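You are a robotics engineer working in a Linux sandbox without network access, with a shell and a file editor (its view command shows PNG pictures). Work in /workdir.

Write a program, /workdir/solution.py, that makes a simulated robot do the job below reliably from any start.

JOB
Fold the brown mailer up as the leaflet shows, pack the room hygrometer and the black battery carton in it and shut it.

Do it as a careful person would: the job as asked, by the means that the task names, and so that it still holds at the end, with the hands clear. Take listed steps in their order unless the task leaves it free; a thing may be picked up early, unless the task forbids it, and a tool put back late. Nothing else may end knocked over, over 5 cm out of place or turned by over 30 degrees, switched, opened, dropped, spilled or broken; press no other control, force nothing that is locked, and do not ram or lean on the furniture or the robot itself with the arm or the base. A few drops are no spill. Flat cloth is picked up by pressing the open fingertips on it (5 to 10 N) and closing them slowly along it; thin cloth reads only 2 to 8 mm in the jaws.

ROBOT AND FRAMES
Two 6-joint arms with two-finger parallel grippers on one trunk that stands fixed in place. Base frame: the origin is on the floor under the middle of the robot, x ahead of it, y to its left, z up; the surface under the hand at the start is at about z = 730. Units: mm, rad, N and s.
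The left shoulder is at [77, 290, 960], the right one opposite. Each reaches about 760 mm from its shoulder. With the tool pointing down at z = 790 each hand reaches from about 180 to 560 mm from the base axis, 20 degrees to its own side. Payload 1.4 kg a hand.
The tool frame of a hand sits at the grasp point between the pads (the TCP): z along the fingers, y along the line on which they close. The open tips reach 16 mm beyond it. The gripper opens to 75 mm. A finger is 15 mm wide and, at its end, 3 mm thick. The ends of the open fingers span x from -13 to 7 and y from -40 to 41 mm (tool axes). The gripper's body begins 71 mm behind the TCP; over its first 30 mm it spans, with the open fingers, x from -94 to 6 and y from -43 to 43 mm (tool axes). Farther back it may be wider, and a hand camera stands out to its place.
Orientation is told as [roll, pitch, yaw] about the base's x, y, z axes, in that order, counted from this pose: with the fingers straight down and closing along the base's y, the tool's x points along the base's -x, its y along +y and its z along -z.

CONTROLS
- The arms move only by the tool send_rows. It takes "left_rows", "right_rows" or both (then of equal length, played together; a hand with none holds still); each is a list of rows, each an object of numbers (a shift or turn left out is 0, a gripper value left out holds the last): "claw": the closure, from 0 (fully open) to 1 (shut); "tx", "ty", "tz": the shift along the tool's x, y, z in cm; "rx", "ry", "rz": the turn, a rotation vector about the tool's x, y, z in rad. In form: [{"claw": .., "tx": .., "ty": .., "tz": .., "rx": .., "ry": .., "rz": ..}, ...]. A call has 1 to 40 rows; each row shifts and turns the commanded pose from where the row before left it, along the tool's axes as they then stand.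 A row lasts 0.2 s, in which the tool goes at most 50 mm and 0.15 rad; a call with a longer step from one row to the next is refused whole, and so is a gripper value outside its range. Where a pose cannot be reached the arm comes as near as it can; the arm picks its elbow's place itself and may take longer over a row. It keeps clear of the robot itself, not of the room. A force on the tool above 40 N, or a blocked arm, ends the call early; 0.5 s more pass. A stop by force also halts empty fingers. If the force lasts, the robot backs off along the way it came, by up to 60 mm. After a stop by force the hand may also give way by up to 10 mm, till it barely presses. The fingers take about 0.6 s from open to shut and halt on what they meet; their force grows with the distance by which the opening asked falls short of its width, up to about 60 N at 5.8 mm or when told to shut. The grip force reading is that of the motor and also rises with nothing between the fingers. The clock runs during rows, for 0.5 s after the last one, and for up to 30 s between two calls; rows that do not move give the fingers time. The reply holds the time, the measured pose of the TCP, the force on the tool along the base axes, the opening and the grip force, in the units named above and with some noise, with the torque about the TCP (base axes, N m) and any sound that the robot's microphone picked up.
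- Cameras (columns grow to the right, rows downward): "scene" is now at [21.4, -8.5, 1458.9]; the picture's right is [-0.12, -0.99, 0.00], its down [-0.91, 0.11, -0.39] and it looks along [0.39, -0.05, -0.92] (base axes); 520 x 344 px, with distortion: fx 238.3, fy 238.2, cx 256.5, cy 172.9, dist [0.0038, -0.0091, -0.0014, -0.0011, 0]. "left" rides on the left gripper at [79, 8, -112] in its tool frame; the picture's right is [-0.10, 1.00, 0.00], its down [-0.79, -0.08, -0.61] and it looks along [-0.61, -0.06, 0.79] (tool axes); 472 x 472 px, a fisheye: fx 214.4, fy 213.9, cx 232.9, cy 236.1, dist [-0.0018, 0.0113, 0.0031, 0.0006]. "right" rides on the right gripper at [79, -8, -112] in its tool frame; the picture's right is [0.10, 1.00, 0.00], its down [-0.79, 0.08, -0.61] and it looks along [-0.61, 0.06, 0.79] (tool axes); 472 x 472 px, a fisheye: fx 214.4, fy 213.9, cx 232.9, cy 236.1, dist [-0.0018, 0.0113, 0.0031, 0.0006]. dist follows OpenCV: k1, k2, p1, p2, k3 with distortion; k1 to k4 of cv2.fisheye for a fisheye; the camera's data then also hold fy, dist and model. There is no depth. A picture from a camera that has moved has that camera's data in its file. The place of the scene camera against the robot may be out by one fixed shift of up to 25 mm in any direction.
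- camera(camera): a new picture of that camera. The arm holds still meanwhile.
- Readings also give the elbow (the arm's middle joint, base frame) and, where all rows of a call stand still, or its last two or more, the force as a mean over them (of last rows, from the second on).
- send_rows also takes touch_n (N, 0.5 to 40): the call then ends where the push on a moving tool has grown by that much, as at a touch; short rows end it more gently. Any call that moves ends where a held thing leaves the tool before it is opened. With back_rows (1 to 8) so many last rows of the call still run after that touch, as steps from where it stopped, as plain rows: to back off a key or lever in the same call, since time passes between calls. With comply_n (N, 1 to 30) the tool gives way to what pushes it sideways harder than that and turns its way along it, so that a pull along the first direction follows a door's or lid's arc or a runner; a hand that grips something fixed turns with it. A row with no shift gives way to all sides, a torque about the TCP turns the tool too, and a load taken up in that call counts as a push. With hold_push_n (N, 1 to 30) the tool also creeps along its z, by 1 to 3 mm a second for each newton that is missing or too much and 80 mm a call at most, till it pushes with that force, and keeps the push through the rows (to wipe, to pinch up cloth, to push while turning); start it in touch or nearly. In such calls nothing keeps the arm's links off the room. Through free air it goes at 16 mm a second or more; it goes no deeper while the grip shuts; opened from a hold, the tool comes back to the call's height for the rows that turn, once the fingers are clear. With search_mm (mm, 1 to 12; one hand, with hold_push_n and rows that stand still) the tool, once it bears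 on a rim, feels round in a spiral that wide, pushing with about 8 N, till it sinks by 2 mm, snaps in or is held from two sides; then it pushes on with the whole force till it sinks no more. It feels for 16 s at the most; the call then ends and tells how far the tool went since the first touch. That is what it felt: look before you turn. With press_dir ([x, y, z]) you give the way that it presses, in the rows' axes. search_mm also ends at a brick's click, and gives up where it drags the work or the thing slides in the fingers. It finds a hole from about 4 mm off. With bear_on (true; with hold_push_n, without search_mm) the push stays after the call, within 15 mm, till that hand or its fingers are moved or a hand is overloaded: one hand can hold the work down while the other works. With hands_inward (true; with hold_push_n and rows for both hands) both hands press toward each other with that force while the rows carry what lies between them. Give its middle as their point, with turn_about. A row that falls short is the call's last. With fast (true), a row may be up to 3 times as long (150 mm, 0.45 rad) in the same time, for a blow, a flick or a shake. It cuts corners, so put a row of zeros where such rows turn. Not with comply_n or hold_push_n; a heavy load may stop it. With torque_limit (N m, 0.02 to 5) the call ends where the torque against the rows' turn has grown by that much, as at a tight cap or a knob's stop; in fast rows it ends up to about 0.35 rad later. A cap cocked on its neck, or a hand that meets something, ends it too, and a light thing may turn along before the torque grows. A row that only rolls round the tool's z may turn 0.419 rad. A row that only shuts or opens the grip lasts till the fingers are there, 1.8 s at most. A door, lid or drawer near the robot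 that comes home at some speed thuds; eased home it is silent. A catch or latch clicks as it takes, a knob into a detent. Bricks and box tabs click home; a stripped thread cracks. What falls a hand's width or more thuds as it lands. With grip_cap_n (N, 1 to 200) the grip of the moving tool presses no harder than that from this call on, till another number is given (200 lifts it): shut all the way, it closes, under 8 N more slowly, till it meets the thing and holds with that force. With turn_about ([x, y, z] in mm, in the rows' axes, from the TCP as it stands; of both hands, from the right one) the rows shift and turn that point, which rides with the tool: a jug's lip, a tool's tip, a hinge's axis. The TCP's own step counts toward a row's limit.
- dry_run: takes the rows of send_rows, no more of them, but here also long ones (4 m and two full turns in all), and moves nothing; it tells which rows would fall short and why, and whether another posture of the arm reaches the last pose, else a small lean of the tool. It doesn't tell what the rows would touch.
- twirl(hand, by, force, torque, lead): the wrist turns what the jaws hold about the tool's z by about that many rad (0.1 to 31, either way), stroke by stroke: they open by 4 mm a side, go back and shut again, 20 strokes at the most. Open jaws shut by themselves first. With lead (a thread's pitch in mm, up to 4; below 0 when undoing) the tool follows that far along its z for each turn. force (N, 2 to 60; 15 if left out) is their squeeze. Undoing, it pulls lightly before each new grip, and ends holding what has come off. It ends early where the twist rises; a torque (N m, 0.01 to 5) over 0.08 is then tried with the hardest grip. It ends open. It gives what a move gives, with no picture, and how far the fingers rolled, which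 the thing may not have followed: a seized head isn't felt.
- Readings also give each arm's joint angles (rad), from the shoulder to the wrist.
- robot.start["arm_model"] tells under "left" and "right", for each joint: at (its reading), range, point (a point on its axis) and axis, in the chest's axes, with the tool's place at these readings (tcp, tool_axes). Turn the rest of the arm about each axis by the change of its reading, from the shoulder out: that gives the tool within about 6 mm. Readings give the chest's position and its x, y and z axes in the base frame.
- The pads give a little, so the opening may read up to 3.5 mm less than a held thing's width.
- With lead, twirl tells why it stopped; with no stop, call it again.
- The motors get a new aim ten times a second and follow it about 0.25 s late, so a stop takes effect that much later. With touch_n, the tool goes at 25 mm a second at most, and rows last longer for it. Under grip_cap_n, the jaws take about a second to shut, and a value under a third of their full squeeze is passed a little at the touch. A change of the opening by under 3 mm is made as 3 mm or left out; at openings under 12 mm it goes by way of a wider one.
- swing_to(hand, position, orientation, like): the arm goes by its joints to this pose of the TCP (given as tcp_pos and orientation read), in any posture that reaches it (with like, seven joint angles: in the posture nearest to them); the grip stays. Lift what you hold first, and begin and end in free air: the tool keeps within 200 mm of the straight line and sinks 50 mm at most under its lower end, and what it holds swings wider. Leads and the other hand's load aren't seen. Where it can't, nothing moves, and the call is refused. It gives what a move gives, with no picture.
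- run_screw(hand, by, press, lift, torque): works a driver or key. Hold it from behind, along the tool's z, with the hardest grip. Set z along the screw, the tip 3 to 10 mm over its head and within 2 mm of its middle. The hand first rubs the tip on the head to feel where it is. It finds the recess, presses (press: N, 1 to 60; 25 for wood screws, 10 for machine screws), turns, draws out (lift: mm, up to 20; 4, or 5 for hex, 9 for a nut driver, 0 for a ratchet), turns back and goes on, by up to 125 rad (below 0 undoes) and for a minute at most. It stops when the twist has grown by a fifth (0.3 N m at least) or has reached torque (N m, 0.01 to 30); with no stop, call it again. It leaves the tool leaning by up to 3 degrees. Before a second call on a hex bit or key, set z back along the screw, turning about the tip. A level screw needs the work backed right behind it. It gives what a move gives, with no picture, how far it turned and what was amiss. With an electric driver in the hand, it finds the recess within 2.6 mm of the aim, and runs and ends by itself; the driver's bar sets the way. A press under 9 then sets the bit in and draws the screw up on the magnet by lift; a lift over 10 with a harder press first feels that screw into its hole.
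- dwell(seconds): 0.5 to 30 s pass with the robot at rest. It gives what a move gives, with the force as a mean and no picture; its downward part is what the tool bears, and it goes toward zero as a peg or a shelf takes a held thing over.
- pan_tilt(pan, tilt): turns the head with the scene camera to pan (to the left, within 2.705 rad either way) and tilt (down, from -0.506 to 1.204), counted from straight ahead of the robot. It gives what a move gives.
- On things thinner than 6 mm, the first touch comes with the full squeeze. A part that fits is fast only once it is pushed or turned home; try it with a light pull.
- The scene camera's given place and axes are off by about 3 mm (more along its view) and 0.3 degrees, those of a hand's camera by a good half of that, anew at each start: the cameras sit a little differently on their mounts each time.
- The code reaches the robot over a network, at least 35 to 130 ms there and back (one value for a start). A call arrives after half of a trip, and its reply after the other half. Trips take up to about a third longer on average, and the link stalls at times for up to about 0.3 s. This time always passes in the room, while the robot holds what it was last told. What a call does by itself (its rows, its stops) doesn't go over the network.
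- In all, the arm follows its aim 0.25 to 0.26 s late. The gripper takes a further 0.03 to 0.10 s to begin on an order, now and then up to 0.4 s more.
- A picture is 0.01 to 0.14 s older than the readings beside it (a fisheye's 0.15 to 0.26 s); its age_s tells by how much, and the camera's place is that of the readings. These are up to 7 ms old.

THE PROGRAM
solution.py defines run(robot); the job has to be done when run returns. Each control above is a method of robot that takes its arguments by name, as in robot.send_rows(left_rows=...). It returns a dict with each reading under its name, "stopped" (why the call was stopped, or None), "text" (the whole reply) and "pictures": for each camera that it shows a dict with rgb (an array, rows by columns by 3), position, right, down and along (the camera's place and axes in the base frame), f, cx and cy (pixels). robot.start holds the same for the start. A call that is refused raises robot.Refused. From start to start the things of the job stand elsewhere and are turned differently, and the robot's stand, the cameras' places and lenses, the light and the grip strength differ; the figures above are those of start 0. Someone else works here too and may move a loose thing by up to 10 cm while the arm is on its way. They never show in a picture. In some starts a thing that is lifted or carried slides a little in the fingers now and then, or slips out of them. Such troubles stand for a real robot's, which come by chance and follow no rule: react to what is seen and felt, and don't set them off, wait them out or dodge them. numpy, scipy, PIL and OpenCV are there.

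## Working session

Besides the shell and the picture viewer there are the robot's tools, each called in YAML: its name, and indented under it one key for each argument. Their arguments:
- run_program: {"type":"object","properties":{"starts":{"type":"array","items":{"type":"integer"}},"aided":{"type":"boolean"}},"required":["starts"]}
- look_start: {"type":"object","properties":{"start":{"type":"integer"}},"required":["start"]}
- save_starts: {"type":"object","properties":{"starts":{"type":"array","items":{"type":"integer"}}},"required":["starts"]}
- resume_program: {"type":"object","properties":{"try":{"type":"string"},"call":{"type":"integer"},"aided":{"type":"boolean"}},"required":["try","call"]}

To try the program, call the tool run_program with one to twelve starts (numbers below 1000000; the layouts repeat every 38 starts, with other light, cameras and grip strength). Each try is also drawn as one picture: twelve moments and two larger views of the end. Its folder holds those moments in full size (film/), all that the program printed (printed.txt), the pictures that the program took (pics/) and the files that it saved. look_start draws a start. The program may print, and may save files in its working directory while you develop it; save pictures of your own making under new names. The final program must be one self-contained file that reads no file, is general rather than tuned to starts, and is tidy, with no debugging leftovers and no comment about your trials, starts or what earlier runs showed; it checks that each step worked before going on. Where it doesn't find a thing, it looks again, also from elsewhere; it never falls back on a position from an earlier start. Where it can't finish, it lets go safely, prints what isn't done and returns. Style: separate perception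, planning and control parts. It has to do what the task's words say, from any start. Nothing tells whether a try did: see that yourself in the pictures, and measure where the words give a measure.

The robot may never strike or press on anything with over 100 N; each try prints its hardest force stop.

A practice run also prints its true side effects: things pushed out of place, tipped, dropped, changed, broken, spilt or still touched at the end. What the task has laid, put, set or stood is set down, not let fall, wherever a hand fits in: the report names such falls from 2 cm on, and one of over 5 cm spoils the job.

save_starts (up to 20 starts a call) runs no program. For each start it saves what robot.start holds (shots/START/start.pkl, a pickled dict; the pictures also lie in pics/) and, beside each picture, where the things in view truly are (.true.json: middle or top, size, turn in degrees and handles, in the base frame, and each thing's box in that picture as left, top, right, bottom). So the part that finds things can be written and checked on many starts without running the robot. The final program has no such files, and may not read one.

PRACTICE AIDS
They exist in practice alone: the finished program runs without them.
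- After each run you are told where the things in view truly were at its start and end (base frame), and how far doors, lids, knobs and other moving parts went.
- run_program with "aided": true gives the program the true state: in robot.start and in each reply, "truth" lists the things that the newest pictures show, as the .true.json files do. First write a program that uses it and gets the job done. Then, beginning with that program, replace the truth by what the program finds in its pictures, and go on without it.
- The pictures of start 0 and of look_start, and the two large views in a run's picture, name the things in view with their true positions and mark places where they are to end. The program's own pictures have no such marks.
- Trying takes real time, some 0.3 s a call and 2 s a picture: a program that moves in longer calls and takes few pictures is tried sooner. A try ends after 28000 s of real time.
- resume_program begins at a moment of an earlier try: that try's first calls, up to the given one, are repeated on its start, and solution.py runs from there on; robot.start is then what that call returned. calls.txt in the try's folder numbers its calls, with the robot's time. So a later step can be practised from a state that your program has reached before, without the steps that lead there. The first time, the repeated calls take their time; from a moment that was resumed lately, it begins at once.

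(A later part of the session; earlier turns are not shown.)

View /workdir/runs/121_start74/film.png

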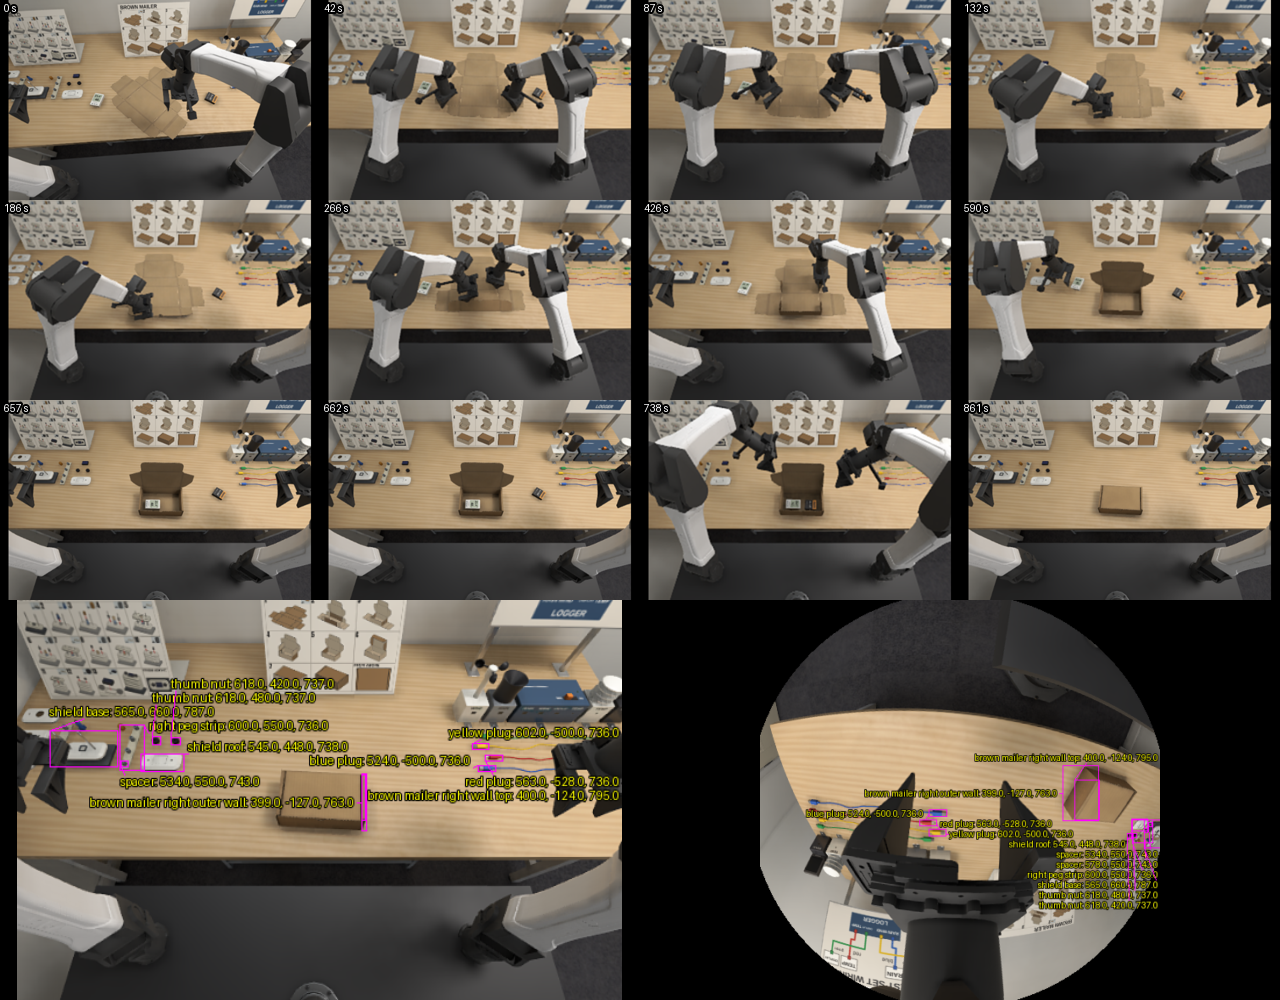

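```bash
cd /workdir && cat src/a_geometry.py src/c_find.py
```

```text
"""Folds the brown mailer, packs the hygrometer and the battery carton in it and shuts it.

Lengths are in mm and fold angles in degrees. The box frame lies on the table under the middle of
the mailer's bottom: u to the right, v toward the lid, z up.
"""
import re
from contextlib import suppress

import cv2
import numpy as np
from scipy.ndimage import gaussian_filter1d, maximum_filter1d
from scipy.optimize import least_squares
from scipy.spatial.transform import Rotation

# ============================================================================================
# Geometry: rotations, the arms, the mailer
# ============================================================================================

rad, deg, norm = np.radians, np.degrees, np.linalg.norm


def vec(*values):
    return np.array(values, float)


def turn(rotvec):
    return cv2.Rodrigues(np.array(rotvec, float))[0]


def rotvec_of(matrix):
    return Rotation.from_matrix(matrix).as_rotvec()


def about(axis, angle):
    """The rotation by an angle in degrees."""
    return turn(np.array(axis, float) * rad(angle))


def wrapped(angle, period=360):
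    return (angle + period / 2) % period - period / 2


X, Y, UP = np.eye(3)
TABLE_Z = 730.0
SIDE = {"left": 1.0, "right": -1.0}
OTHER = {"left": "right", "right": "left"}
TOOL_DOWN = np.diag([-1.0, 1.0, -1.0])
TOOL_IN_WRIST = np.array([[0, 0, 1.0], [0, 1, 0], [-1, 0, 0]])
WRIST = vec(44, 0, 166.3)
JOINT_LOW = vec(-2.583, -1.536, 0.42, -1.536, 0.035, -2.059)
JOINT_HIGH = vec(3.019, 2.059, 3.054, 1.536, 3.107, 2.059)
JOINT_STIFFNESS = vec(78, 75, 75, 15, 13, 10)
UPPER_ARM, FOREARM, FOREARM_KINK = 264.0, np.hypot(244.9, 60), np.arctan2(60, 244.9)


def shoulder(hand):
    return vec(60, 300 * SIDE[hand], 960)


def chain(hand, q):
    """TCP, tool axes, and a point and the axis of each joint."""
    s = SIDE[hand]
    r1 = turn(-s * q[0] * UP)
    r2 = r1 @ turn(q[1] * Y)
    r3 = r2 @ turn((q[2] - np.pi / 2) * Y)
    r4 = r3 @ turn(q[3] * Y)
    r5 = r4 @ turn(s * (q[4] - np.pi / 2) * UP)
    r6 = r5 @ turn(-s * q[5] * X)
    links = [shoulder(hand), 20 * r1[:, 0], UPPER_ARM * r2[:, 2], r3 @ [244.9, 0, 60], 74 * r4[:, 0], np.zeros(3)]
    points = np.cumsum(links, axis=0)
    axes = np.array([-s * UP, r1[:, 1], r1[:, 1], r1[:, 1], s * r4[:, 2], -s * r5[:, 0]])
    return points[-1] + r6 @ TOOL_IN_WRIST @ WRIST, r6 @ TOOL_IN_WRIST, points, axes


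def bend(hand, q, force, tip):
    """How far the soft joints give while a point of the tool pushes with this force."""
    p, axes, points, joints = chain(hand, q)
    return np.cross(joints, p + axes @ tip - points) @ force / 1000 / JOINT_STIFFNESS


def solve_joints(hand, p, axes):
    """The joint angles for a TCP pose, None if it is too far or too near."""
    s = SIDE[hand]
    wrist = p - axes @ WRIST - shoulder(hand)
    bearing = np.arctan2(wrist[1], wrist[0])
    r1 = turn(bearing * UP)
    along, wrist = r1.T @ axes[:, 2], r1.T @ wrist
    pitch = (np.arctan2(-along[2], along[0]) + np.pi / 2) % (2 * np.pi) - np.pi / 2
    yaw = np.arcsin(np.clip(along[1], -1, 1))
    out, rise = wrist[0] - 20 - 74 * np.cos(pitch), wrist[2] + 74 * np.sin(pitch)
    span = np.hypot(out, rise)
    at_shoulder = (UPPER_ARM**2 + span**2 - FOREARM**2) / (2 * UPPER_ARM * span)
    at_elbow = (UPPER_ARM**2 + FOREARM**2 - span**2) / (2 * UPPER_ARM * FOREARM)
    if max(abs(at_shoulder), abs(at_elbow)) > 1:
        return None
    q2 = np.pi / 2 - np.arctan2(rise, out) - np.arccos(at_shoulder)
    q3 = np.pi - np.arccos(at_elbow) + FOREARM_KINK
    roll = (r1 @ turn(pitch * Y) @ turn(yaw * UP)).T @ axes @ TOOL_IN_WRIST.T
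    return vec(-s * bearing, q2, q3, pitch - q2 - q3 + np.pi / 2, np.pi / 2 + s * yaw,
               -s * np.arctan2(roll[2, 1], roll[1, 1]))


def joint_margin(q, limits=(JOINT_LOW, JOINT_HIGH)):
    """How far the joints are from their limits, in rad; 200 mm of reach left in the elbow count as 1."""
    if q is None:
        return -1.0
    bends = vec(JOINT_LOW[2], q[2]) - FOREARM_KINK
    stretched, span = np.sqrt(UPPER_ARM**2 + FOREARM**2 + 2 * UPPER_ARM * FOREARM * np.cos(bends))
    return min((q - limits[0]).min(), (limits[1] - q).min(), (stretched - span) / 200)


def read_pose(reply, hand):
    axes = Rotation.from_euler("xyz", reply[hand + "_orientation"]).as_matrix() @ TOOL_DOWN
    return vec(*reply[hand + "_tcp_pos"]), axes


def tool(yaw=0.0, lean_u=0.0, lean_v=0.0):
    """Tool axes in the box frame. At yaw 0 the camera is in front and the jaws close along u;
    the leans are the degrees by which the fingers point toward +u and +v."""
    return turn(rad(vec(lean_v, -lean_u, 0))) @ about(UP, yaw) @ np.array([[0, -1, 0], [-1, 0, 0], [0, 0, -1.0]])


CARD = 2.8
HALF_LENGTH, HALF_WIDTH, WALL, LID = 108.3, 66.5, 63.0, 129.6
EAR_U, WING_U = 104.9, 97.1


def die_line():
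    """name -> (parent, outline on the flat blank). An outline runs anticlockwise and its panel
    hangs on the line from its last point to its first. F, B: front and back wall; L: lid; T: tuck
    flap; after l or r: fe, be: ears; o, t, i: outer wall, wall top, inner wall; w: lid wing."""
    panels = {
        "base": (None, [(-108.3, -66.5), (108.3, -66.5), (108.3, 66.5), (-108.3, 66.5)]),
        "F": ("base", [(-104.9, -66.5), (-104.9, -129.6), (-11, -129.6), (0, -119), (11, -129.6),
                       (104.9, -129.6), (104.9, -66.5)]),
        "B": ("base", [(104.9, 66.5), (104.9, 129.4), (-104.9, 129.4), (-104.9, 66.5)]),
        "L": ("B", [(97.1, 129.4), (97.1, 259), (-97.1, 259), (-97.1, 129.4)]),
        "T": ("L", [(93, 259), (93, 294), (87, 309), (72, 315), (-72, 315), (-87, 309), (-93, 294), (-93, 259)]),
    }
    ear = [(104.9, 70), (165, 70), (168, 72), (168, 111), (143, 125), (104.9, 127.5)]
    right = {
        "be": ("B", ear),
        "fe": ("F", [(u, -v) for u, v in ear[::-1]]),
        "o": ("base", [(108.3, -67.8), (171.3, -67.8), (171.3, 67.8), (108.3, 67.8)]),
        "t": ("o", [(171.3, -64), (178.1, -64), (178.1, 64), (171.3, 64)]),
        "i": ("t", [(178.1, -64), (240, -62), (240, 62), (178.1, 64)]),
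        "w": ("L", [(97.1, 131.5), (112, 136), (126, 146), (138, 160), (147, 177), (152, 195), (152, 233),
                    (97.1, 252)]),
    }
    for side, sign in (("r", 1), ("l", -1)):
        for name, (parent, outline) in right.items():
            mirrored = [(sign * u, v) for u, v in outline][::sign]
            panels[side + name] = (parent if parent in panels else side + parent, mirrored)
    return panels


PANELS = die_line()
NAMES = list(PANELS)
INDEX = {name: i for i, name in enumerate(NAMES)}
FOLDS = NAMES[1:]


def panel_frames(folds):
    """Rotation and shift of each panel from the flat blank's middle plane into the box frame."""
    turns, shifts = [np.eye(3)], [UP * CARD / 2]
    for name in FOLDS:
        parent, outline = PANELS[name]
        a, b, k = vec(*outline[-1], 0), vec(*outline[0], 0), INDEX[parent]
        fold = about((b - a) / norm(b - a), folds.get(name, 0.0))
        turns.append(turns[k] @ fold)
        shifts.append(shifts[k] + turns[k] @ (a - fold @ a))
    return np.array(turns), np.array(shifts)


def on_panel(name, folds, u, v, off=0.0):
    """Where a point of the flat blank lies once folded; off is toward the inside of the box."""
    turns, shifts = panel_frames(folds)
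    return turns[INDEX[name]] @ vec(u, v, off) + shifts[INDEX[name]]

from b_fit import *

# ============================================================================================
# Perception: finding the blank, the items and the free table in a view from above
# ============================================================================================


WHOLE_TABLE = (100, -640, 2), 4, (190, 330)


class TopView:
    """A picture laid onto a level plane above the table, rows along x and columns along y. Its layers
    are the warmth, the greenness and the lightness of each cell, counted from the table's."""

    def __init__(self, camera, rgb, corner, cell, shape):
        self.corner, self.cell, self.eye = vec(*corner), cell, camera.position
        pixels = camera.project(grid(self.corner, cell * X, cell * Y, *shape))
        logs = np.log(sample(cv2.GaussianBlur(rgb.astype(np.float32), (0, 0), 0.6), pixels) + 4)
        red, green, blue = logs.transpose(2, 0, 1)
        layers = np.dstack([red - blue, green - (red + blue) / 2, logs.mean(2)])
        lit = layers[layers[..., 2] >= np.percentile(layers[..., 2], 50)]
        self.layers = layers - np.median(lit[lit[:, 0] >= np.percentile(lit[:, 0], 40)], axis=0)

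    def place(self, row, column):
        return self.corner[:2] + self.cell * vec(row, column)

    def cells(self, points):
        return (points - self.corner[:2]) / self.cell

    def at(self, points):
        return sample(np.float32(self.layers), self.cells(points)[..., ::-1])

    def bare(self):
        """Cells that have the colour of wood or card."""
        warmth, green, light = cv2.GaussianBlur(self.layers, (0, 0), 0.7).transpose(2, 0, 1)
        return (np.abs(warmth - 0.08) < 0.28) & (np.abs(green) < 0.12) & (light > -0.9)


def paint(image, outline, colour, cell):
    """Fills an outline, given in mm from the image's middle."""
    corners = np.round((np.array(outline)[:, ::-1] / cell + len(image) // 2) * 16).astype(np.int32)
    return cv2.fillPoly(image, [corners], colour, cv2.LINE_AA, 4)


def flat_turn(angle):
    return about(UP, angle)[:2, :2]


def placed(points, place):
    return points @ flat_turn(place[2]).T + place[:2]


def blank_guesses(top, count=4):
    """Likely poses (x, y, yaw) of the flat blank: it is darker than the table, its creases more so."""
    bare = cv2.erode(top.bare().astype(np.float32), np.ones((3, 3)))
    light = top.layers[..., 2]
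    local = cv2.GaussianBlur(light * bare, (0, 0), 10 / top.cell) / (cv2.GaussianBlur(bare, (0, 0), 10 / top.cell) + 1e-3)
    detail, size, found = np.tanh((light - local) / 0.04) * bare, 2 * int(350 / top.cell) + 1, []
    for yaw in range(-180, 180, 3):
        drawing = np.zeros((size, size), np.uint8)
        for _, outline in PANELS.values():
            paint(drawing, np.array(outline) @ flat_turn(yaw).T, 200, top.cell)
        for name in FOLDS:
            outline = PANELS[name][1]
            paint(drawing, np.array([outline[0], outline[-1]]) @ flat_turn(yaw).T, 255, top.cell)
        shade = -drawing.astype(np.float32)
        kernel = cv2.GaussianBlur(shade, (0, 0), 2.5 / top.cell) - cv2.GaussianBlur(shade, (0, 0), 10 / top.cell)
        match = cv2.filter2D(detail, -1, kernel, borderType=cv2.BORDER_CONSTANT)
        found.append((match.max(), *top.place(*np.unravel_index(match.argmax(), match.shape)), yaw))
    guesses = []
    for _, x, y, yaw in sorted(found, reverse=True):
        if all(np.hypot(x - a, y - b) > 30 or abs(wrapped(yaw - c)) > 10 for a, b, c in guesses):
            guesses.append((x, y, yaw))
    return guesses[:count]


class Item:
    """A thing to pack: its size, its colour and the printed patch on its face, as top view layers."""

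    WEIGHTS = np.float32([1, 2.5, 0.35])

    def __init__(self, name, size, colour, patch, patch_colour):
        self.name, self.size, self.colour, self.patch, self.patch_colour = name, size, colour, patch, patch_colour

    def corners(self, spot):
        return placed(np.array([(-0.5, -0.5), (0.5, -0.5), (0.5, 0.5), (-0.5, 0.5)]) * self.size[:2], spot)

    def drawing(self, yaw, skew, cell):
        """The item from above; skew is how far its foot seems to lie from its top."""
        def corners(half, low, high):
            return np.array([(-half, low), (half, low), (half, high), (-half, high)]) @ flat_turn(yaw).T

        def cover(outline):
            return paint(np.zeros((size, size), np.uint8), outline, 255, cell)[..., None] / np.float32(255)

        size, (width, length, _) = 2 * int(62 / cell) + 1, self.size
        face = corners(width / 2 - cell / 2, cell / 2 - length / 2, length / 2 - cell / 2)
        whole = cv2.convexHull(np.float32([*face, *(face + skew)]))[:, 0]
        image = cover(whole) * np.float32(self.colour)
        image += cover(corners(*self.patch)) * (np.float32(self.patch_colour) - np.float32(self.colour))
        return cv2.GaussianBlur(image * self.WEIGHTS, (0, 0), 2 / cell)

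    def shows_print(self, top, spot):
        """Whether the patch's hue differs from the table's and from the rest of the face as it should."""
        def hues(along):
            return top.at(placed(np.array([[(a, b) for a in range(-20, 21, 2) for b in along]]), spot))[0, :, :2]

        def share(seen, wanted):
            return np.percentile(seen @ wanted[:2], 70) / (wanted[:2] @ wanted[:2])

        (_, low, high), colour = self.patch, vec(*self.patch_colour)
        patch, rest = hues(range(low + 2, high - 1, 2)), np.median(hues(range(3 - self.size[1] // 2, low - 2, 3)), axis=0)
        return share(patch, colour) > 0.15 and share(patch - rest, colour - self.colour) > 0.25

    def find(self, top, yaws, likely):
        """The best match (x, y, yaw) in a top view at the height of the item's face, or None.
        Far from all the likely places a match has to be better."""
        places = grid(top.corner, top.cell * X, top.cell * Y, *top.layers.shape[:2])[..., :2]
        handicap = 0.15 * np.all([norm(places - place[:2], axis=2) > 150 for place in likely], axis=0)
        middle = top.place(*(vec(*top.layers.shape[:2]) / 2))
        skew = (top.eye[:2] - middle) * self.size[2] / top.eye[2]
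        image = np.clip(top.layers, (-0.5, -0.2, -1), (0.7, 0.2, 0.4)).astype(np.float32) * self.WEIGHTS
        size = len(self.drawing(0, skew, top.cell))
        window = cv2.getStructuringElement(cv2.MORPH_ELLIPSE, (size, size)).astype(np.float32)
        window /= window.sum()
        variance = (cv2.filter2D(image**2, -1, window) - cv2.filter2D(image, -1, window) ** 2).sum(2)
        matches = []
        for yaw in yaws:
            drawing = self.drawing(yaw, skew, top.cell)
            drawing -= (drawing * window[..., None]).sum((0, 1))
            kernel = drawing * window[..., None] / np.sqrt((drawing**2 * window[..., None]).sum())
            match = sum(cv2.filter2D(image[..., k], -1, kernel[..., k]) for k in range(3)) / np.sqrt(variance + 0.004)
            match -= handicap
            matches.append((match.max(), *top.place(*np.unravel_index(match.argmax(), match.shape)), yaw))
        spots = [vec(*spot) for score, *spot in sorted(matches, reverse=True) if score > 0.45]
        return next((spot for spot in spots if self.shows_print(top, spot)), None)


HYGROMETER = Item("room hygrometer", (54, 78, 20), (-0.42, -0.07, 0.2), (21, -12, 33), (-0.42, 0.06, -0.1))
CARTON = Item("black battery carton", (52, 60, 17), (-0.45, -0.08, -0.8), (25, 13, 29), (0.6, 0.04, -0.25))


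def slit_shows(top, place, hand):
    """Seen from this hand's side, a shut lid leaves a dark slit beside the far wall; one that stands up hides it."""
    light = top.at(placed(grid(vec(50 * SIDE[hand], -55), vec(0, 5), vec(SIDE[hand], 0), 20, 72), place))[..., 2]
    return np.percentile(np.median(light[:, :20], axis=1) - light[:, 28:].min(1), 25) > 0.3


class Table:
    """The table's front edge, and how far each spot lies from anything that stands on the table.
    What covers much of the view from above counts as tall."""

    def __init__(self, top, outline, items):
        self.top = top
        bare = cv2.morphologyEx(top.bare().astype(np.uint8), cv2.MORPH_CLOSE, np.ones((2, 2)))
        labels = cv2.connectedComponents(cv2.morphologyEx(bare, cv2.MORPH_OPEN, np.ones((3, 3))))[1]
        free = np.uint8(labels == 1 + np.bincount(labels.ravel(), minlength=2)[1:].argmax())
        middle = free[:, free.shape[1] // 3:-free.shape[1] // 3]
        first = int((middle.mean(1) > 0.5).argmax())
        self.edge = min(top.place(first, 0)[0], outline[:, 0].min() + 15)
        free[:first + 4] = 1
        tall = cv2.morphologyEx(1 - free, cv2.MORPH_OPEN, np.ones((int(85 / top.cell),) * 2))
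        tall[:first + int(200 / top.cell)] = 0
        for corners in items:
            cv2.fillPoly(free, [np.int32(np.round(top.cells(corners)[:, ::-1]))], 0)
        inside, outside, aloof = (top.cell * cv2.distanceTransform(mask, cv2.DIST_L2, 5) for mask in (free, 1 - free, 1 - tall))
        self.distances = {False: inside - outside, True: aloof}

    def room(self, points, tall=False):
        distance = self.distances[tall]
        cells = np.clip(np.round(self.top.cells(points)).astype(int), 0, np.array(distance.shape) - 1)
        return distance[cells[..., 0], cells[..., 1]]
```

```bash
cd /workdir && cat src/b_fit.py
```

```text
from a_geometry import *

# ============================================================================================
# Perception: cameras, fitting the folded blank to a picture, the belief
# ============================================================================================


class Camera:
    def __init__(self, picture):
        self.position = vec(*picture["position"])
        u, _, vt = np.linalg.svd(np.c_[picture["right"], picture["down"], picture["along"]])
        self.axes = u @ vt
        self.focal, self.centre = vec(picture["f"], picture["fy"]), vec(picture["cx"], picture["cy"])
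        self.dist, self.fisheye = vec(*picture["dist"]), picture["model"] == "fisheye"

    def project(self, points):
        local, k = (points - self.position) @ self.axes, self.dist
        if self.fisheye:
            r = np.hypot(local[..., 0], local[..., 1]) + 1e-9
            t = np.arctan2(r, local[..., 2])
            gain = t * np.polyval([*k[::-1], 1], t * t) / r
            return local[..., :2] * gain[..., None] * self.focal + self.centre
        x, y = (local[..., i] / np.maximum(local[..., 2], 1e-3) for i in (0, 1))
        r2 = np.minimum(x * x + y * y, 4)
        gain = np.polyval([k[4], k[1], k[0], 1], r2)
        return np.stack([x * gain + 2 * k[2] * x * y + k[3] * (r2 + 2 * x * x),
                         y * gain + 2 * k[3] * x * y + k[2] * (r2 + 2 * y * y)], -1) * self.focal + self.centre


def sample(image, pixels):
    maps = [pixels[..., k].reshape(len(pixels), -1).astype(np.float32) for k in (0, 1)]
    return cv2.remap(image, *maps, cv2.INTER_LINEAR).reshape(pixels.shape[:-1] + image.shape[2:])


def grid(origin, row_step, column_step, rows, columns):
    return origin + np.arange(rows)[:, None, None] * row_step + np.arange(columns)[:, None] * column_step


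def mount_offset(picture, tcp, axes):
    """How far a hand camera sits off its stated place (tool axes), told by the open fingertips."""
    camera, grey, cell = Camera(picture), picture["rgb"].astype(np.float32).mean(2), 0.25
    ends, faces = [], []
    for side in (-1, 1):
        patch = sample(grey, camera.project(grid(tcp + axes @ vec(18, 27 * side, 16), -cell * axes[:, 0],
                                                 cell * side * axes[:, 1], 90, 90)))
        dark, light = np.percentile(patch, 4), np.median(patch[:, :12])
        finger = patch < (dark + light) / 2
        if light < 2 * dark or finger[:8].any() or finger[:, :8].any() or not finger[-1].any():
            return None
        top = finger.any(1).argmax()
        ends.append(18 - cell * top)
        faces.append(side * (27 + cell * finger[top + 8:top + 24].argmax(1).mean()))
    eye = axes.T @ (camera.position - tcp)
    seen = vec(np.mean(ends), np.mean(faces), 16)
    offset = vec(TIP_SEEN_X, 0, 16) - eye - (seen - eye) * TIP_SEEN_GAP / (faces[1] - faces[0])
    return offset if norm(offset) < 9 else None


TIP_SEEN_X, TIP_SEEN_GAP = 6.0, 76.0


class View:
    """A picture made ready for edge search. The camera's pose is corrected about the pivot."""

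    def __init__(self, picture, pivot=None, offset=0.0):
        self.camera, self.rgb = Camera(picture), picture["rgb"]
        self.position, self.axes = self.camera.position + offset, self.camera.axes
        self.pivot = self.position if pivot is None else pivot
        rgb = self.rgb.astype(np.float32)
        grey, soft = rgb[..., :2].mean(2), cv2.GaussianBlur(rgb, (0, 0), 1)
        self.shade = np.log(grey + 2)
        warmth, level = np.log((soft[..., 0] + 4) / (soft[..., 2] + 4)), np.percentile(grey[grey > 15], 75)
        brown = np.percentile(warmth[grey > 0.7 * level], 75)
        usable = (soft[..., 0] > 0.27 * level) & (warmth > brown - np.where(soft[..., 0] > 0.5 * level, 0.22, 0.1))
        self.usable = cv2.erode(usable.astype(np.uint8), np.ones((3, 3), np.uint8)).astype(np.float32)

    def placed(self, x):
        """The camera in the box frame. x: the box's x, y and yaw, the camera's shift and turn."""
        box, error = turn(x[2] * UP), turn(x[6:9])
        self.camera.axes = box.T @ error @ self.axes
        self.camera.position = box.T @ (self.pivot + error @ (self.position - self.pivot) + x[3:6]
                                        - vec(x[0], x[1], TABLE_Z))
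        return self.camera


CUT, CREASE, DOUBLE_CREASE = range(3)


def strokes_of_blank(length=22):
    """Short pieces of the outline and the creases: panel, kind, middle, half chord, outward normal."""
    strokes = []

    def add(panel, kind, a, b, trim):
        a, b = vec(*a, 0), vec(*b, 0)
        way, size = (b - a) / norm(b - a), norm(b - a) - 2 * trim
        count = max(1, round(size / length)) if size > 11 else 0
        for k in range(count):
            strokes.append((INDEX[panel], kind, a + way * (trim + size * (k + 0.5) / count),
                            way * size / count / 2, np.cross(way, UP)))

    hinges = [(vec(*PANELS[name][1][-1], 0), vec(*PANELS[name][1][0], 0)) for name in FOLDS]
    for name in FOLDS:
        outline = PANELS[name][1]
        if name[1:] == "t":
            add(name, DOUBLE_CREASE, *(vec(*outline[k]) * vec(1.02, 1) for k in (-1, 0)), 4)
        elif name[1:] != "i":
            add(name, CREASE, outline[-1], outline[0], 4)
        for a, b in zip(outline, outline[1:]):
            middle = (vec(*a, 0) + vec(*b, 0)) / 2
            if not any(norm(middle - p) + norm(middle - q) < norm(p - q) + 1e-6 for p, q in hinges):
                add(name, CUT, a, b, 1.5)
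    return [np.array(column) for column in zip(*strokes)]


STROKE_PANEL, STROKE_KIND, STROKE_MIDDLE, STROKE_HALF, STROKE_OUT = strokes_of_blank()
MASK_ORIGIN = vec(260, 170)
PANEL_MASKS = np.array([cv2.fillPoly(np.zeros((520, 520), np.uint8),
                                     [np.int32(np.round((outline + MASK_ORIGIN) * 16))], 1, shift=4)
                        for _, outline in PANELS.values()], bool)
PIXEL_STEP, UNSEEN, GOOD_FIT = 0.5, 0.25, 0.33


def panel_hits(turns, shifts, eye, points):
    """For each panel and point: how far past the point the ray from the eye meets it, or nan."""
    eyes, distance = np.einsum("kji,kj->ki", turns, eye - shifts), norm(points - eye, axis=1)
    rays = np.einsum("kji,nj->kni", turns, (points - eye) / distance[:, None])
    run = -eyes[:, 2:] / np.where(np.abs(rays[..., 2]) < 1e-6, 1e-6, rays[..., 2])
    cell = np.clip(np.round(eyes[:, None, :2] + run[..., None] * rays[..., :2] + MASK_ORIGIN), 0, 519).astype(int)
    met = PANEL_MASKS[np.arange(len(turns))[:, None], cell[..., 1], cell[..., 0]] & (run > 0)
    return np.where(met, run - distance, np.nan)


def dot(a, b):
    return (a * b).sum(-1)


def unit(a):
    return a / (norm(a, axis=-1, keepdims=True) + 1e-9)


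class Evidence:
    """The strokes that a camera should see and, for each offset across a stroke in the picture,
    how much the picture looks like that stroke there (0 to 1, UNSEEN where it is covered)."""

    def __init__(self, view, x, folds, reach):
        camera = view.placed(x)
        turns, shifts = panel_frames(folds)

        def folded(flat):
            return np.einsum("nij,nj->ni", turns[STROKE_PANEL], flat)

        half, normal = folded(STROKE_HALF), turns[STROKE_PANEL, :, 2]
        ray = unit(folded(STROKE_MIDDLE) + shifts[STROKE_PANEL] - camera.position)
        across = unit(np.cross(ray, half))
        across *= np.sign(dot(across, folded(STROKE_OUT)) + 1e-9)[:, None]
        facing, cut = -dot(ray, normal), STROKE_KIND == CUT
        bent = np.array([folds.get(name, 0.0) for name in NAMES])[STROKE_PANEL] > 25
        flat = STROKE_MIDDLE + np.sign(np.where(cut, dot(across, normal), facing))[:, None] * UP * CARD / 2
        middle = folded(flat) + shifts[STROKE_PANEL]

        probes = np.r_[middle - 0.8 * half, middle + 0.8 * half, middle + 4 * across]
        hits = panel_hits(turns, shifts, camera.position, probes).reshape(len(turns), 3, -1)
        hits[STROKE_PANEL, :, np.arange(len(middle))] = np.nan
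        hidden = (hits[:, :2] < -np.where(cut, 2.5, 5)).any((0, 1))
        on_table = cut & np.isnan(hits[:, 2]).all(0)

        pixels = camera.project(middle[:, None] + half[:, None] * np.linspace(-0.9, 0.9, 7)[:, None])
        chord = pixels[:, -1] - pixels[:, 0]
        normals = unit(chord[:, ::-1] * vec(-1, 1))
        scale = dot(camera.project(middle + across) - pixels[:, 3], normals)
        normals *= np.sign(scale)[:, None]
        inside = ((pixels > 2) & (pixels < vec(*view.shade.shape[::-1]) - 3)).all((1, 2))
        plain = cut | (np.abs(facing) > 0.25) & ~(bent & ((facing < 0) | (STROKE_KIND == DOUBLE_CREASE)))
        k = np.flatnonzero(~hidden & inside & plain & (norm(chord, axis=1) > 3))

        pad = 16
        offsets = np.arange(-reach / PIXEL_STEP - pad, reach / PIXEL_STEP + pad + 0.1) * PIXEL_STEP
        likeness, clear = np.zeros((0, len(offsets))), np.zeros((0, len(offsets)), bool)
        if len(k):
            at = pixels[k, None] + normals[k, None, None] * offsets[:, None, None]
            width = np.abs(scale * facing)[k] * np.where(STROKE_KIND[k] == DOUBLE_CREASE, 8, 3.5)
            likeness = self.rate(sample(view.shade, at).mean(2), width, on_table[k], (~cut & ~bent)[k])
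            clear = ~maximum_filter1d(sample(view.usable, at).min(2) < 0.5, 9, axis=1)
        keep = clear[:, pad:-pad].mean(1) > 0.3
        self.likeness = np.where(clear, likeness, UNSEEN)[keep, pad:-pad]
        k = k[keep]
        self.strokes, self.flat, self.normals = k, flat[k], normals[k]
        self.weights = np.sqrt(np.minimum(norm(chord[k], axis=1) / 14, 1))

    @staticmethod
    def rate(profiles, width, on_table, flat_crease):
        """Card on the table is a step to lighter, a flat crease a dark band, the rest any edge."""
        def neighbours(blur, apart):
            smooth, n = gaussian_filter1d(profiles, blur / PIXEL_STEP, axis=1), int(apart / PIXEL_STEP)
            return np.roll(smooth, n, 1), smooth, np.roll(smooth, -n, 1)

        before, _, after = neighbours(0.6, 1.5)
        step = after - before
        before, here, after = neighbours(0.6, 2)
        line = np.minimum(before, after) - here
        band = np.zeros_like(profiles)
        for size, apart in enumerate((2, 3, 5, 8)):
            before, here, after = neighbours(0.35 * apart, apart)
            rows = np.digitize(width, (2.4, 3.9, 6.3)) == size
            band[rows] = ((before + after) / 2 - here - 0.3 * np.abs(before - after))[rows]
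        return np.select([on_table[:, None], flat_crease[:, None]],
                         [np.tanh(np.maximum(step, -0.3 * step) / 0.16), np.tanh(np.maximum(band, 0) / 0.05)],
                         0.8 * np.tanh(np.maximum(np.abs(step), 1.5 * line) / 0.12))

    def pixels(self, view, x, folds):
        turns, shifts = panel_frames(folds)
        panel = STROKE_PANEL[self.strokes]
        return view.placed(x).project(np.einsum("nij,nj->ni", turns[panel], self.flat) + shifts[panel])

    def at(self, offsets, likeness=None):
        likeness = self.likeness if likeness is None else likeness
        last = likeness.shape[1] - 1
        columns = np.clip(np.round(offsets / PIXEL_STEP + last / 2), 0, last).astype(int)
        return likeness[np.arange(len(likeness)), columns]


def folds_of(x):
    return dict(zip(FOLDS, x[9:]))


class Fit:
    """The most likely box pose (3), camera error (6) and fold angles for a picture and a prior."""

    def __init__(self, view, mean, covariance):
        root, rng = np.linalg.cholesky(covariance), np.random.default_rng(0)
        z = np.zeros(len(mean))
        self.x, self.covariance, self.quality, self.cost = mean, covariance, 0.0, 0.0
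        self.panels, self.found, self.weights = np.zeros(0, int), np.zeros(0), np.zeros(0)
        evidence = Evidence(view, mean, folds_of(mean), 8)
        if len(evidence.strokes) < 6:
            return
        doubt = np.percentile(norm(self.slopes(view, evidence, mean, root), axis=1), 90)
        for reach in [r for r in (32, 16) if 3.5 * doubt > r * 0.6] + [8, 4]:
            x = mean + root @ z
            evidence = Evidence(view, x, folds_of(x), reach)
            if len(evidence.strokes) < 6:
                return
            slopes = self.slopes(view, evidence, x, root)
            step, information = self.refine(evidence, slopes, z, self.search(evidence, slopes, z, reach, rng))
            z = z + step
        found = evidence.at(slopes @ step)
        seen = found != UNSEEN
        self.panels, self.found, self.weights = STROKE_PANEL[evidence.strokes[seen]], found[seen], evidence.weights[seen]
        self.x, self.covariance = mean + root @ z, root @ np.linalg.inv(information) @ root.T
        self.quality, self.cost = self.support(*NAMES), z @ z / 2

    def support(self, *names):
        """How well the picture shows these panels' edges where the fit has them."""
        rows = np.isin(self.panels, [INDEX[name] for name in names])
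        return float(self.found[rows] @ self.weights[rows] / (self.weights[rows].sum() + 1))

    def score(self):
        return 3 * (self.found - 0.4) @ self.weights - self.cost

    @staticmethod
    def slopes(view, evidence, x, root):
        """Pixels across each stroke for a standard deviation of each of the prior's components."""
        here = evidence.pixels(view, x, folds_of(x))
        moved = [evidence.pixels(view, x + 0.02 * e, folds_of(x + 0.02 * e)) for e in root.T]
        return dot(np.array(moved) - here, evidence.normals).T / 0.02

    @staticmethod
    def search(evidence, slopes, z, reach, rng):
        """Cross-entropy search on ever less blurred evidence."""
        size, step = len(z), np.zeros(len(z))
        spread = np.linalg.inv(np.eye(size) + slopes.T @ slopes * 48 / len(slopes) / reach**2)
        for _ in range(16):
            blur = max(0.35 * np.sqrt(np.median(dot(slopes @ spread, slopes))), 0.3) / PIXEL_STEP
            likeness = gaussian_filter1d(maximum_filter1d(evidence.likeness, 2 * int(blur) + 1, axis=1), 0.7 * blur, axis=1)
            likeness[:, [0, -1]] = UNSEEN / 2
            tries = step + rng.standard_normal((1200, size)) @ np.linalg.cholesky(spread + 1e-9 * np.eye(size)).T
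            scores = 3 * evidence.at(tries @ slopes.T, likeness) @ evidence.weights - dot(z + tries, z + tries) / 2
            best = tries[np.argsort(-scores)[:100]]
            spread = 0.3 * spread + 0.7 * (best - step).T @ (best - step) / len(best)
            step = best.mean(0)
        return step

    @staticmethod
    def refine(evidence, slopes, z, step):
        """Weighted least squares toward the nearest peak of each stroke's evidence."""
        likeness = np.where(evidence.likeness == UNSEEN, 0, evidence.likeness)
        offsets = (np.arange(likeness.shape[1]) - likeness.shape[1] // 2) * PIXEL_STEP
        for width in (1.5, 1.2, 1, 1):
            pull = likeness**3 * np.exp(-0.5 * ((offsets - (slopes @ step)[:, None]) / width) ** 2) + 1e-9
            weights = evidence.weights * np.minimum(4 * pull.max(1), 1)
            information = np.eye(len(z)) + slopes.T @ (slopes * weights[:, None])
            step = np.linalg.solve(information, slopes.T @ (weights * (pull @ offsets) / pull.sum(1)) - z)
        return step, information


class Belief:
    """A Kalman filter over the box's pose, its folds and the errors of the arms and the scene camera.
    An arm's error is six joint offsets, a shift in base axes and a shift in tool axes."""

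    BOX, FOLD = np.arange(3), np.arange(3, 3 + len(FOLDS))
    ERROR = {"left": FOLD[-1] + 1 + np.arange(12), "right": FOLD[-1] + 13 + np.arange(12),
             "scene": FOLD[-1] + 25 + np.arange(6)}

    def __init__(self):
        arm = [*rad([1.2, 1.5, 1.5, 3.5, 2.5, 2.5]), 14, 14, 14, 1.5, 1.5, 1.5]
        self.covariance = np.diag(np.square([1, 1, 0.01, *[0.2] * len(FOLDS), *arm, *arm, 12, 12, 12, *rad([0.3] * 3)]))
        self.mean = np.zeros(len(self.covariance))
        self.residue = {hand: np.zeros(6) for hand in SIDE}
        self.mount = dict.fromkeys(SIDE)
        for hand, side in SIDE.items():
            tip_error = np.zeros((3, len(self.mean)))
            q = solve_joints(hand, vec(340, 200 * side, 880), TOOL_DOWN)
            tip_error[:, self.ERROR[hand]] = self.error_basis(hand, q)[:3]
            shared = self.covariance @ tip_error.T
            self.covariance -= shared @ np.linalg.solve(tip_error @ shared + 40 * np.eye(3), shared.T)

    @staticmethod
    def error_basis(hand, q):
        p, axes, points, joints = chain(hand, q)
        return np.block([[np.cross(joints, p - points).T, np.eye(3), axes], [joints.T, np.zeros((3, 6))]])

    def arm_error(self, hand, q):
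        return self.error_basis(hand, q) @ self.mean[self.ERROR[hand]] + self.residue[hand]

    def true_pose(self, hand, q):
        (p, axes), error = chain(hand, q)[:2], self.arm_error(hand, q)
        return p + error[:3], turn(error[3:]) @ axes

    def limits(self, hand):
        """The joints' ranges as the motors read them: a joint that is read wrongly meets its stop early."""
        offsets = 1.4 * self.mean[self.ERROR[hand]][:6]
        return JOINT_LOW - np.minimum(offsets, 0), JOINT_HIGH - np.maximum(offsets, 0)

    def joints_for(self, hand, p, axes, near):
        q = near
        for _ in range(3):
            error = self.arm_error(hand, q)
            q = solve_joints(hand, p - error[:3], turn(-error[3:]) @ axes)
            if q is None:
                break
        return q

    @property
    def origin(self):
        return vec(self.mean[0], self.mean[1], TABLE_Z)

    @property
    def axes(self):
        return turn(self.mean[2] * UP)

    @property
    def place(self):
        return vec(self.mean[0], self.mean[1], wrapped(deg(self.mean[2]) + 90) - 90)

    @property
    def folds(self):
        return dict(zip(FOLDS, self.mean[self.FOLD]))

    def forget(self, index, value, doubt):
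        self.covariance[index, :] = self.covariance[:, index] = 0
        self.mean[index], self.covariance[index, index] = value, np.square(doubt)

    def expect(self, doubt, **folds):
        for name, angle in folds.items():
            self.forget(self.FOLD[FOLDS.index(name)], angle, doubt)

    def move_to(self, place, shift, spin):
        """The box has been moved to this place, give or take so many mm and degrees."""
        self.mean[self.BOX] = place[0], place[1], rad(place[2])
        self.disturb(shift, spin)

    def disturb(self, shift, spin):
        """The box may have moved by about so many mm and degrees."""
        self.covariance[self.BOX, self.BOX] += np.square([shift, shift, rad(spin)])

    def prior(self, name, q, noise):
        """The fit's parameters as a linear map of the state, and their covariance."""
        rows = np.zeros((9 + len(FOLDS), len(self.mean)))
        rows[np.arange(3), self.BOX] = rows[9 + np.arange(len(FOLDS)), self.FOLD] = 1
        rows[3:9, self.ERROR[name]] = np.eye(6) if name == "scene" else self.error_basis(name, q)
        own = np.square([0.2, 0.2, 0.001, *[1.2 * noise] * 3, *[rad(0.5) * noise] * 3, *[0.3] * len(FOLDS)])
        return rows, rows @ self.covariance @ rows.T + np.diag(own)

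    def update(self, name, view, q, noise, guesses, places):
        """Takes in the best fit to a view over these guesses, and returns it if it is good enough."""
        rows, covariance = self.prior(name, q, noise)
        fits = []
        for place in places:
            for guess in guesses:
                mean = self.mean.copy()
                mean[self.BOX] = place[0], place[1], rad(place[2])
                mean[[self.FOLD[FOLDS.index(fold)] for fold in guess]] = list(guess.values())
                fits.append((Fit(view, rows @ mean, covariance), mean))
        fit, mean = max(fits, key=lambda pair: pair[0].score())
        if fit.quality < GOOD_FIT:
            return None
        gain = self.covariance @ rows.T @ np.linalg.inv(covariance)
        self.mean = mean + gain @ (fit.x - rows @ mean)
        self.covariance = self.covariance + gain @ (fit.covariance - covariance) @ gain.T
        if name in SIDE:
            self.residue[name] = (fit.x - rows @ self.mean)[3:9]
        return fit
```

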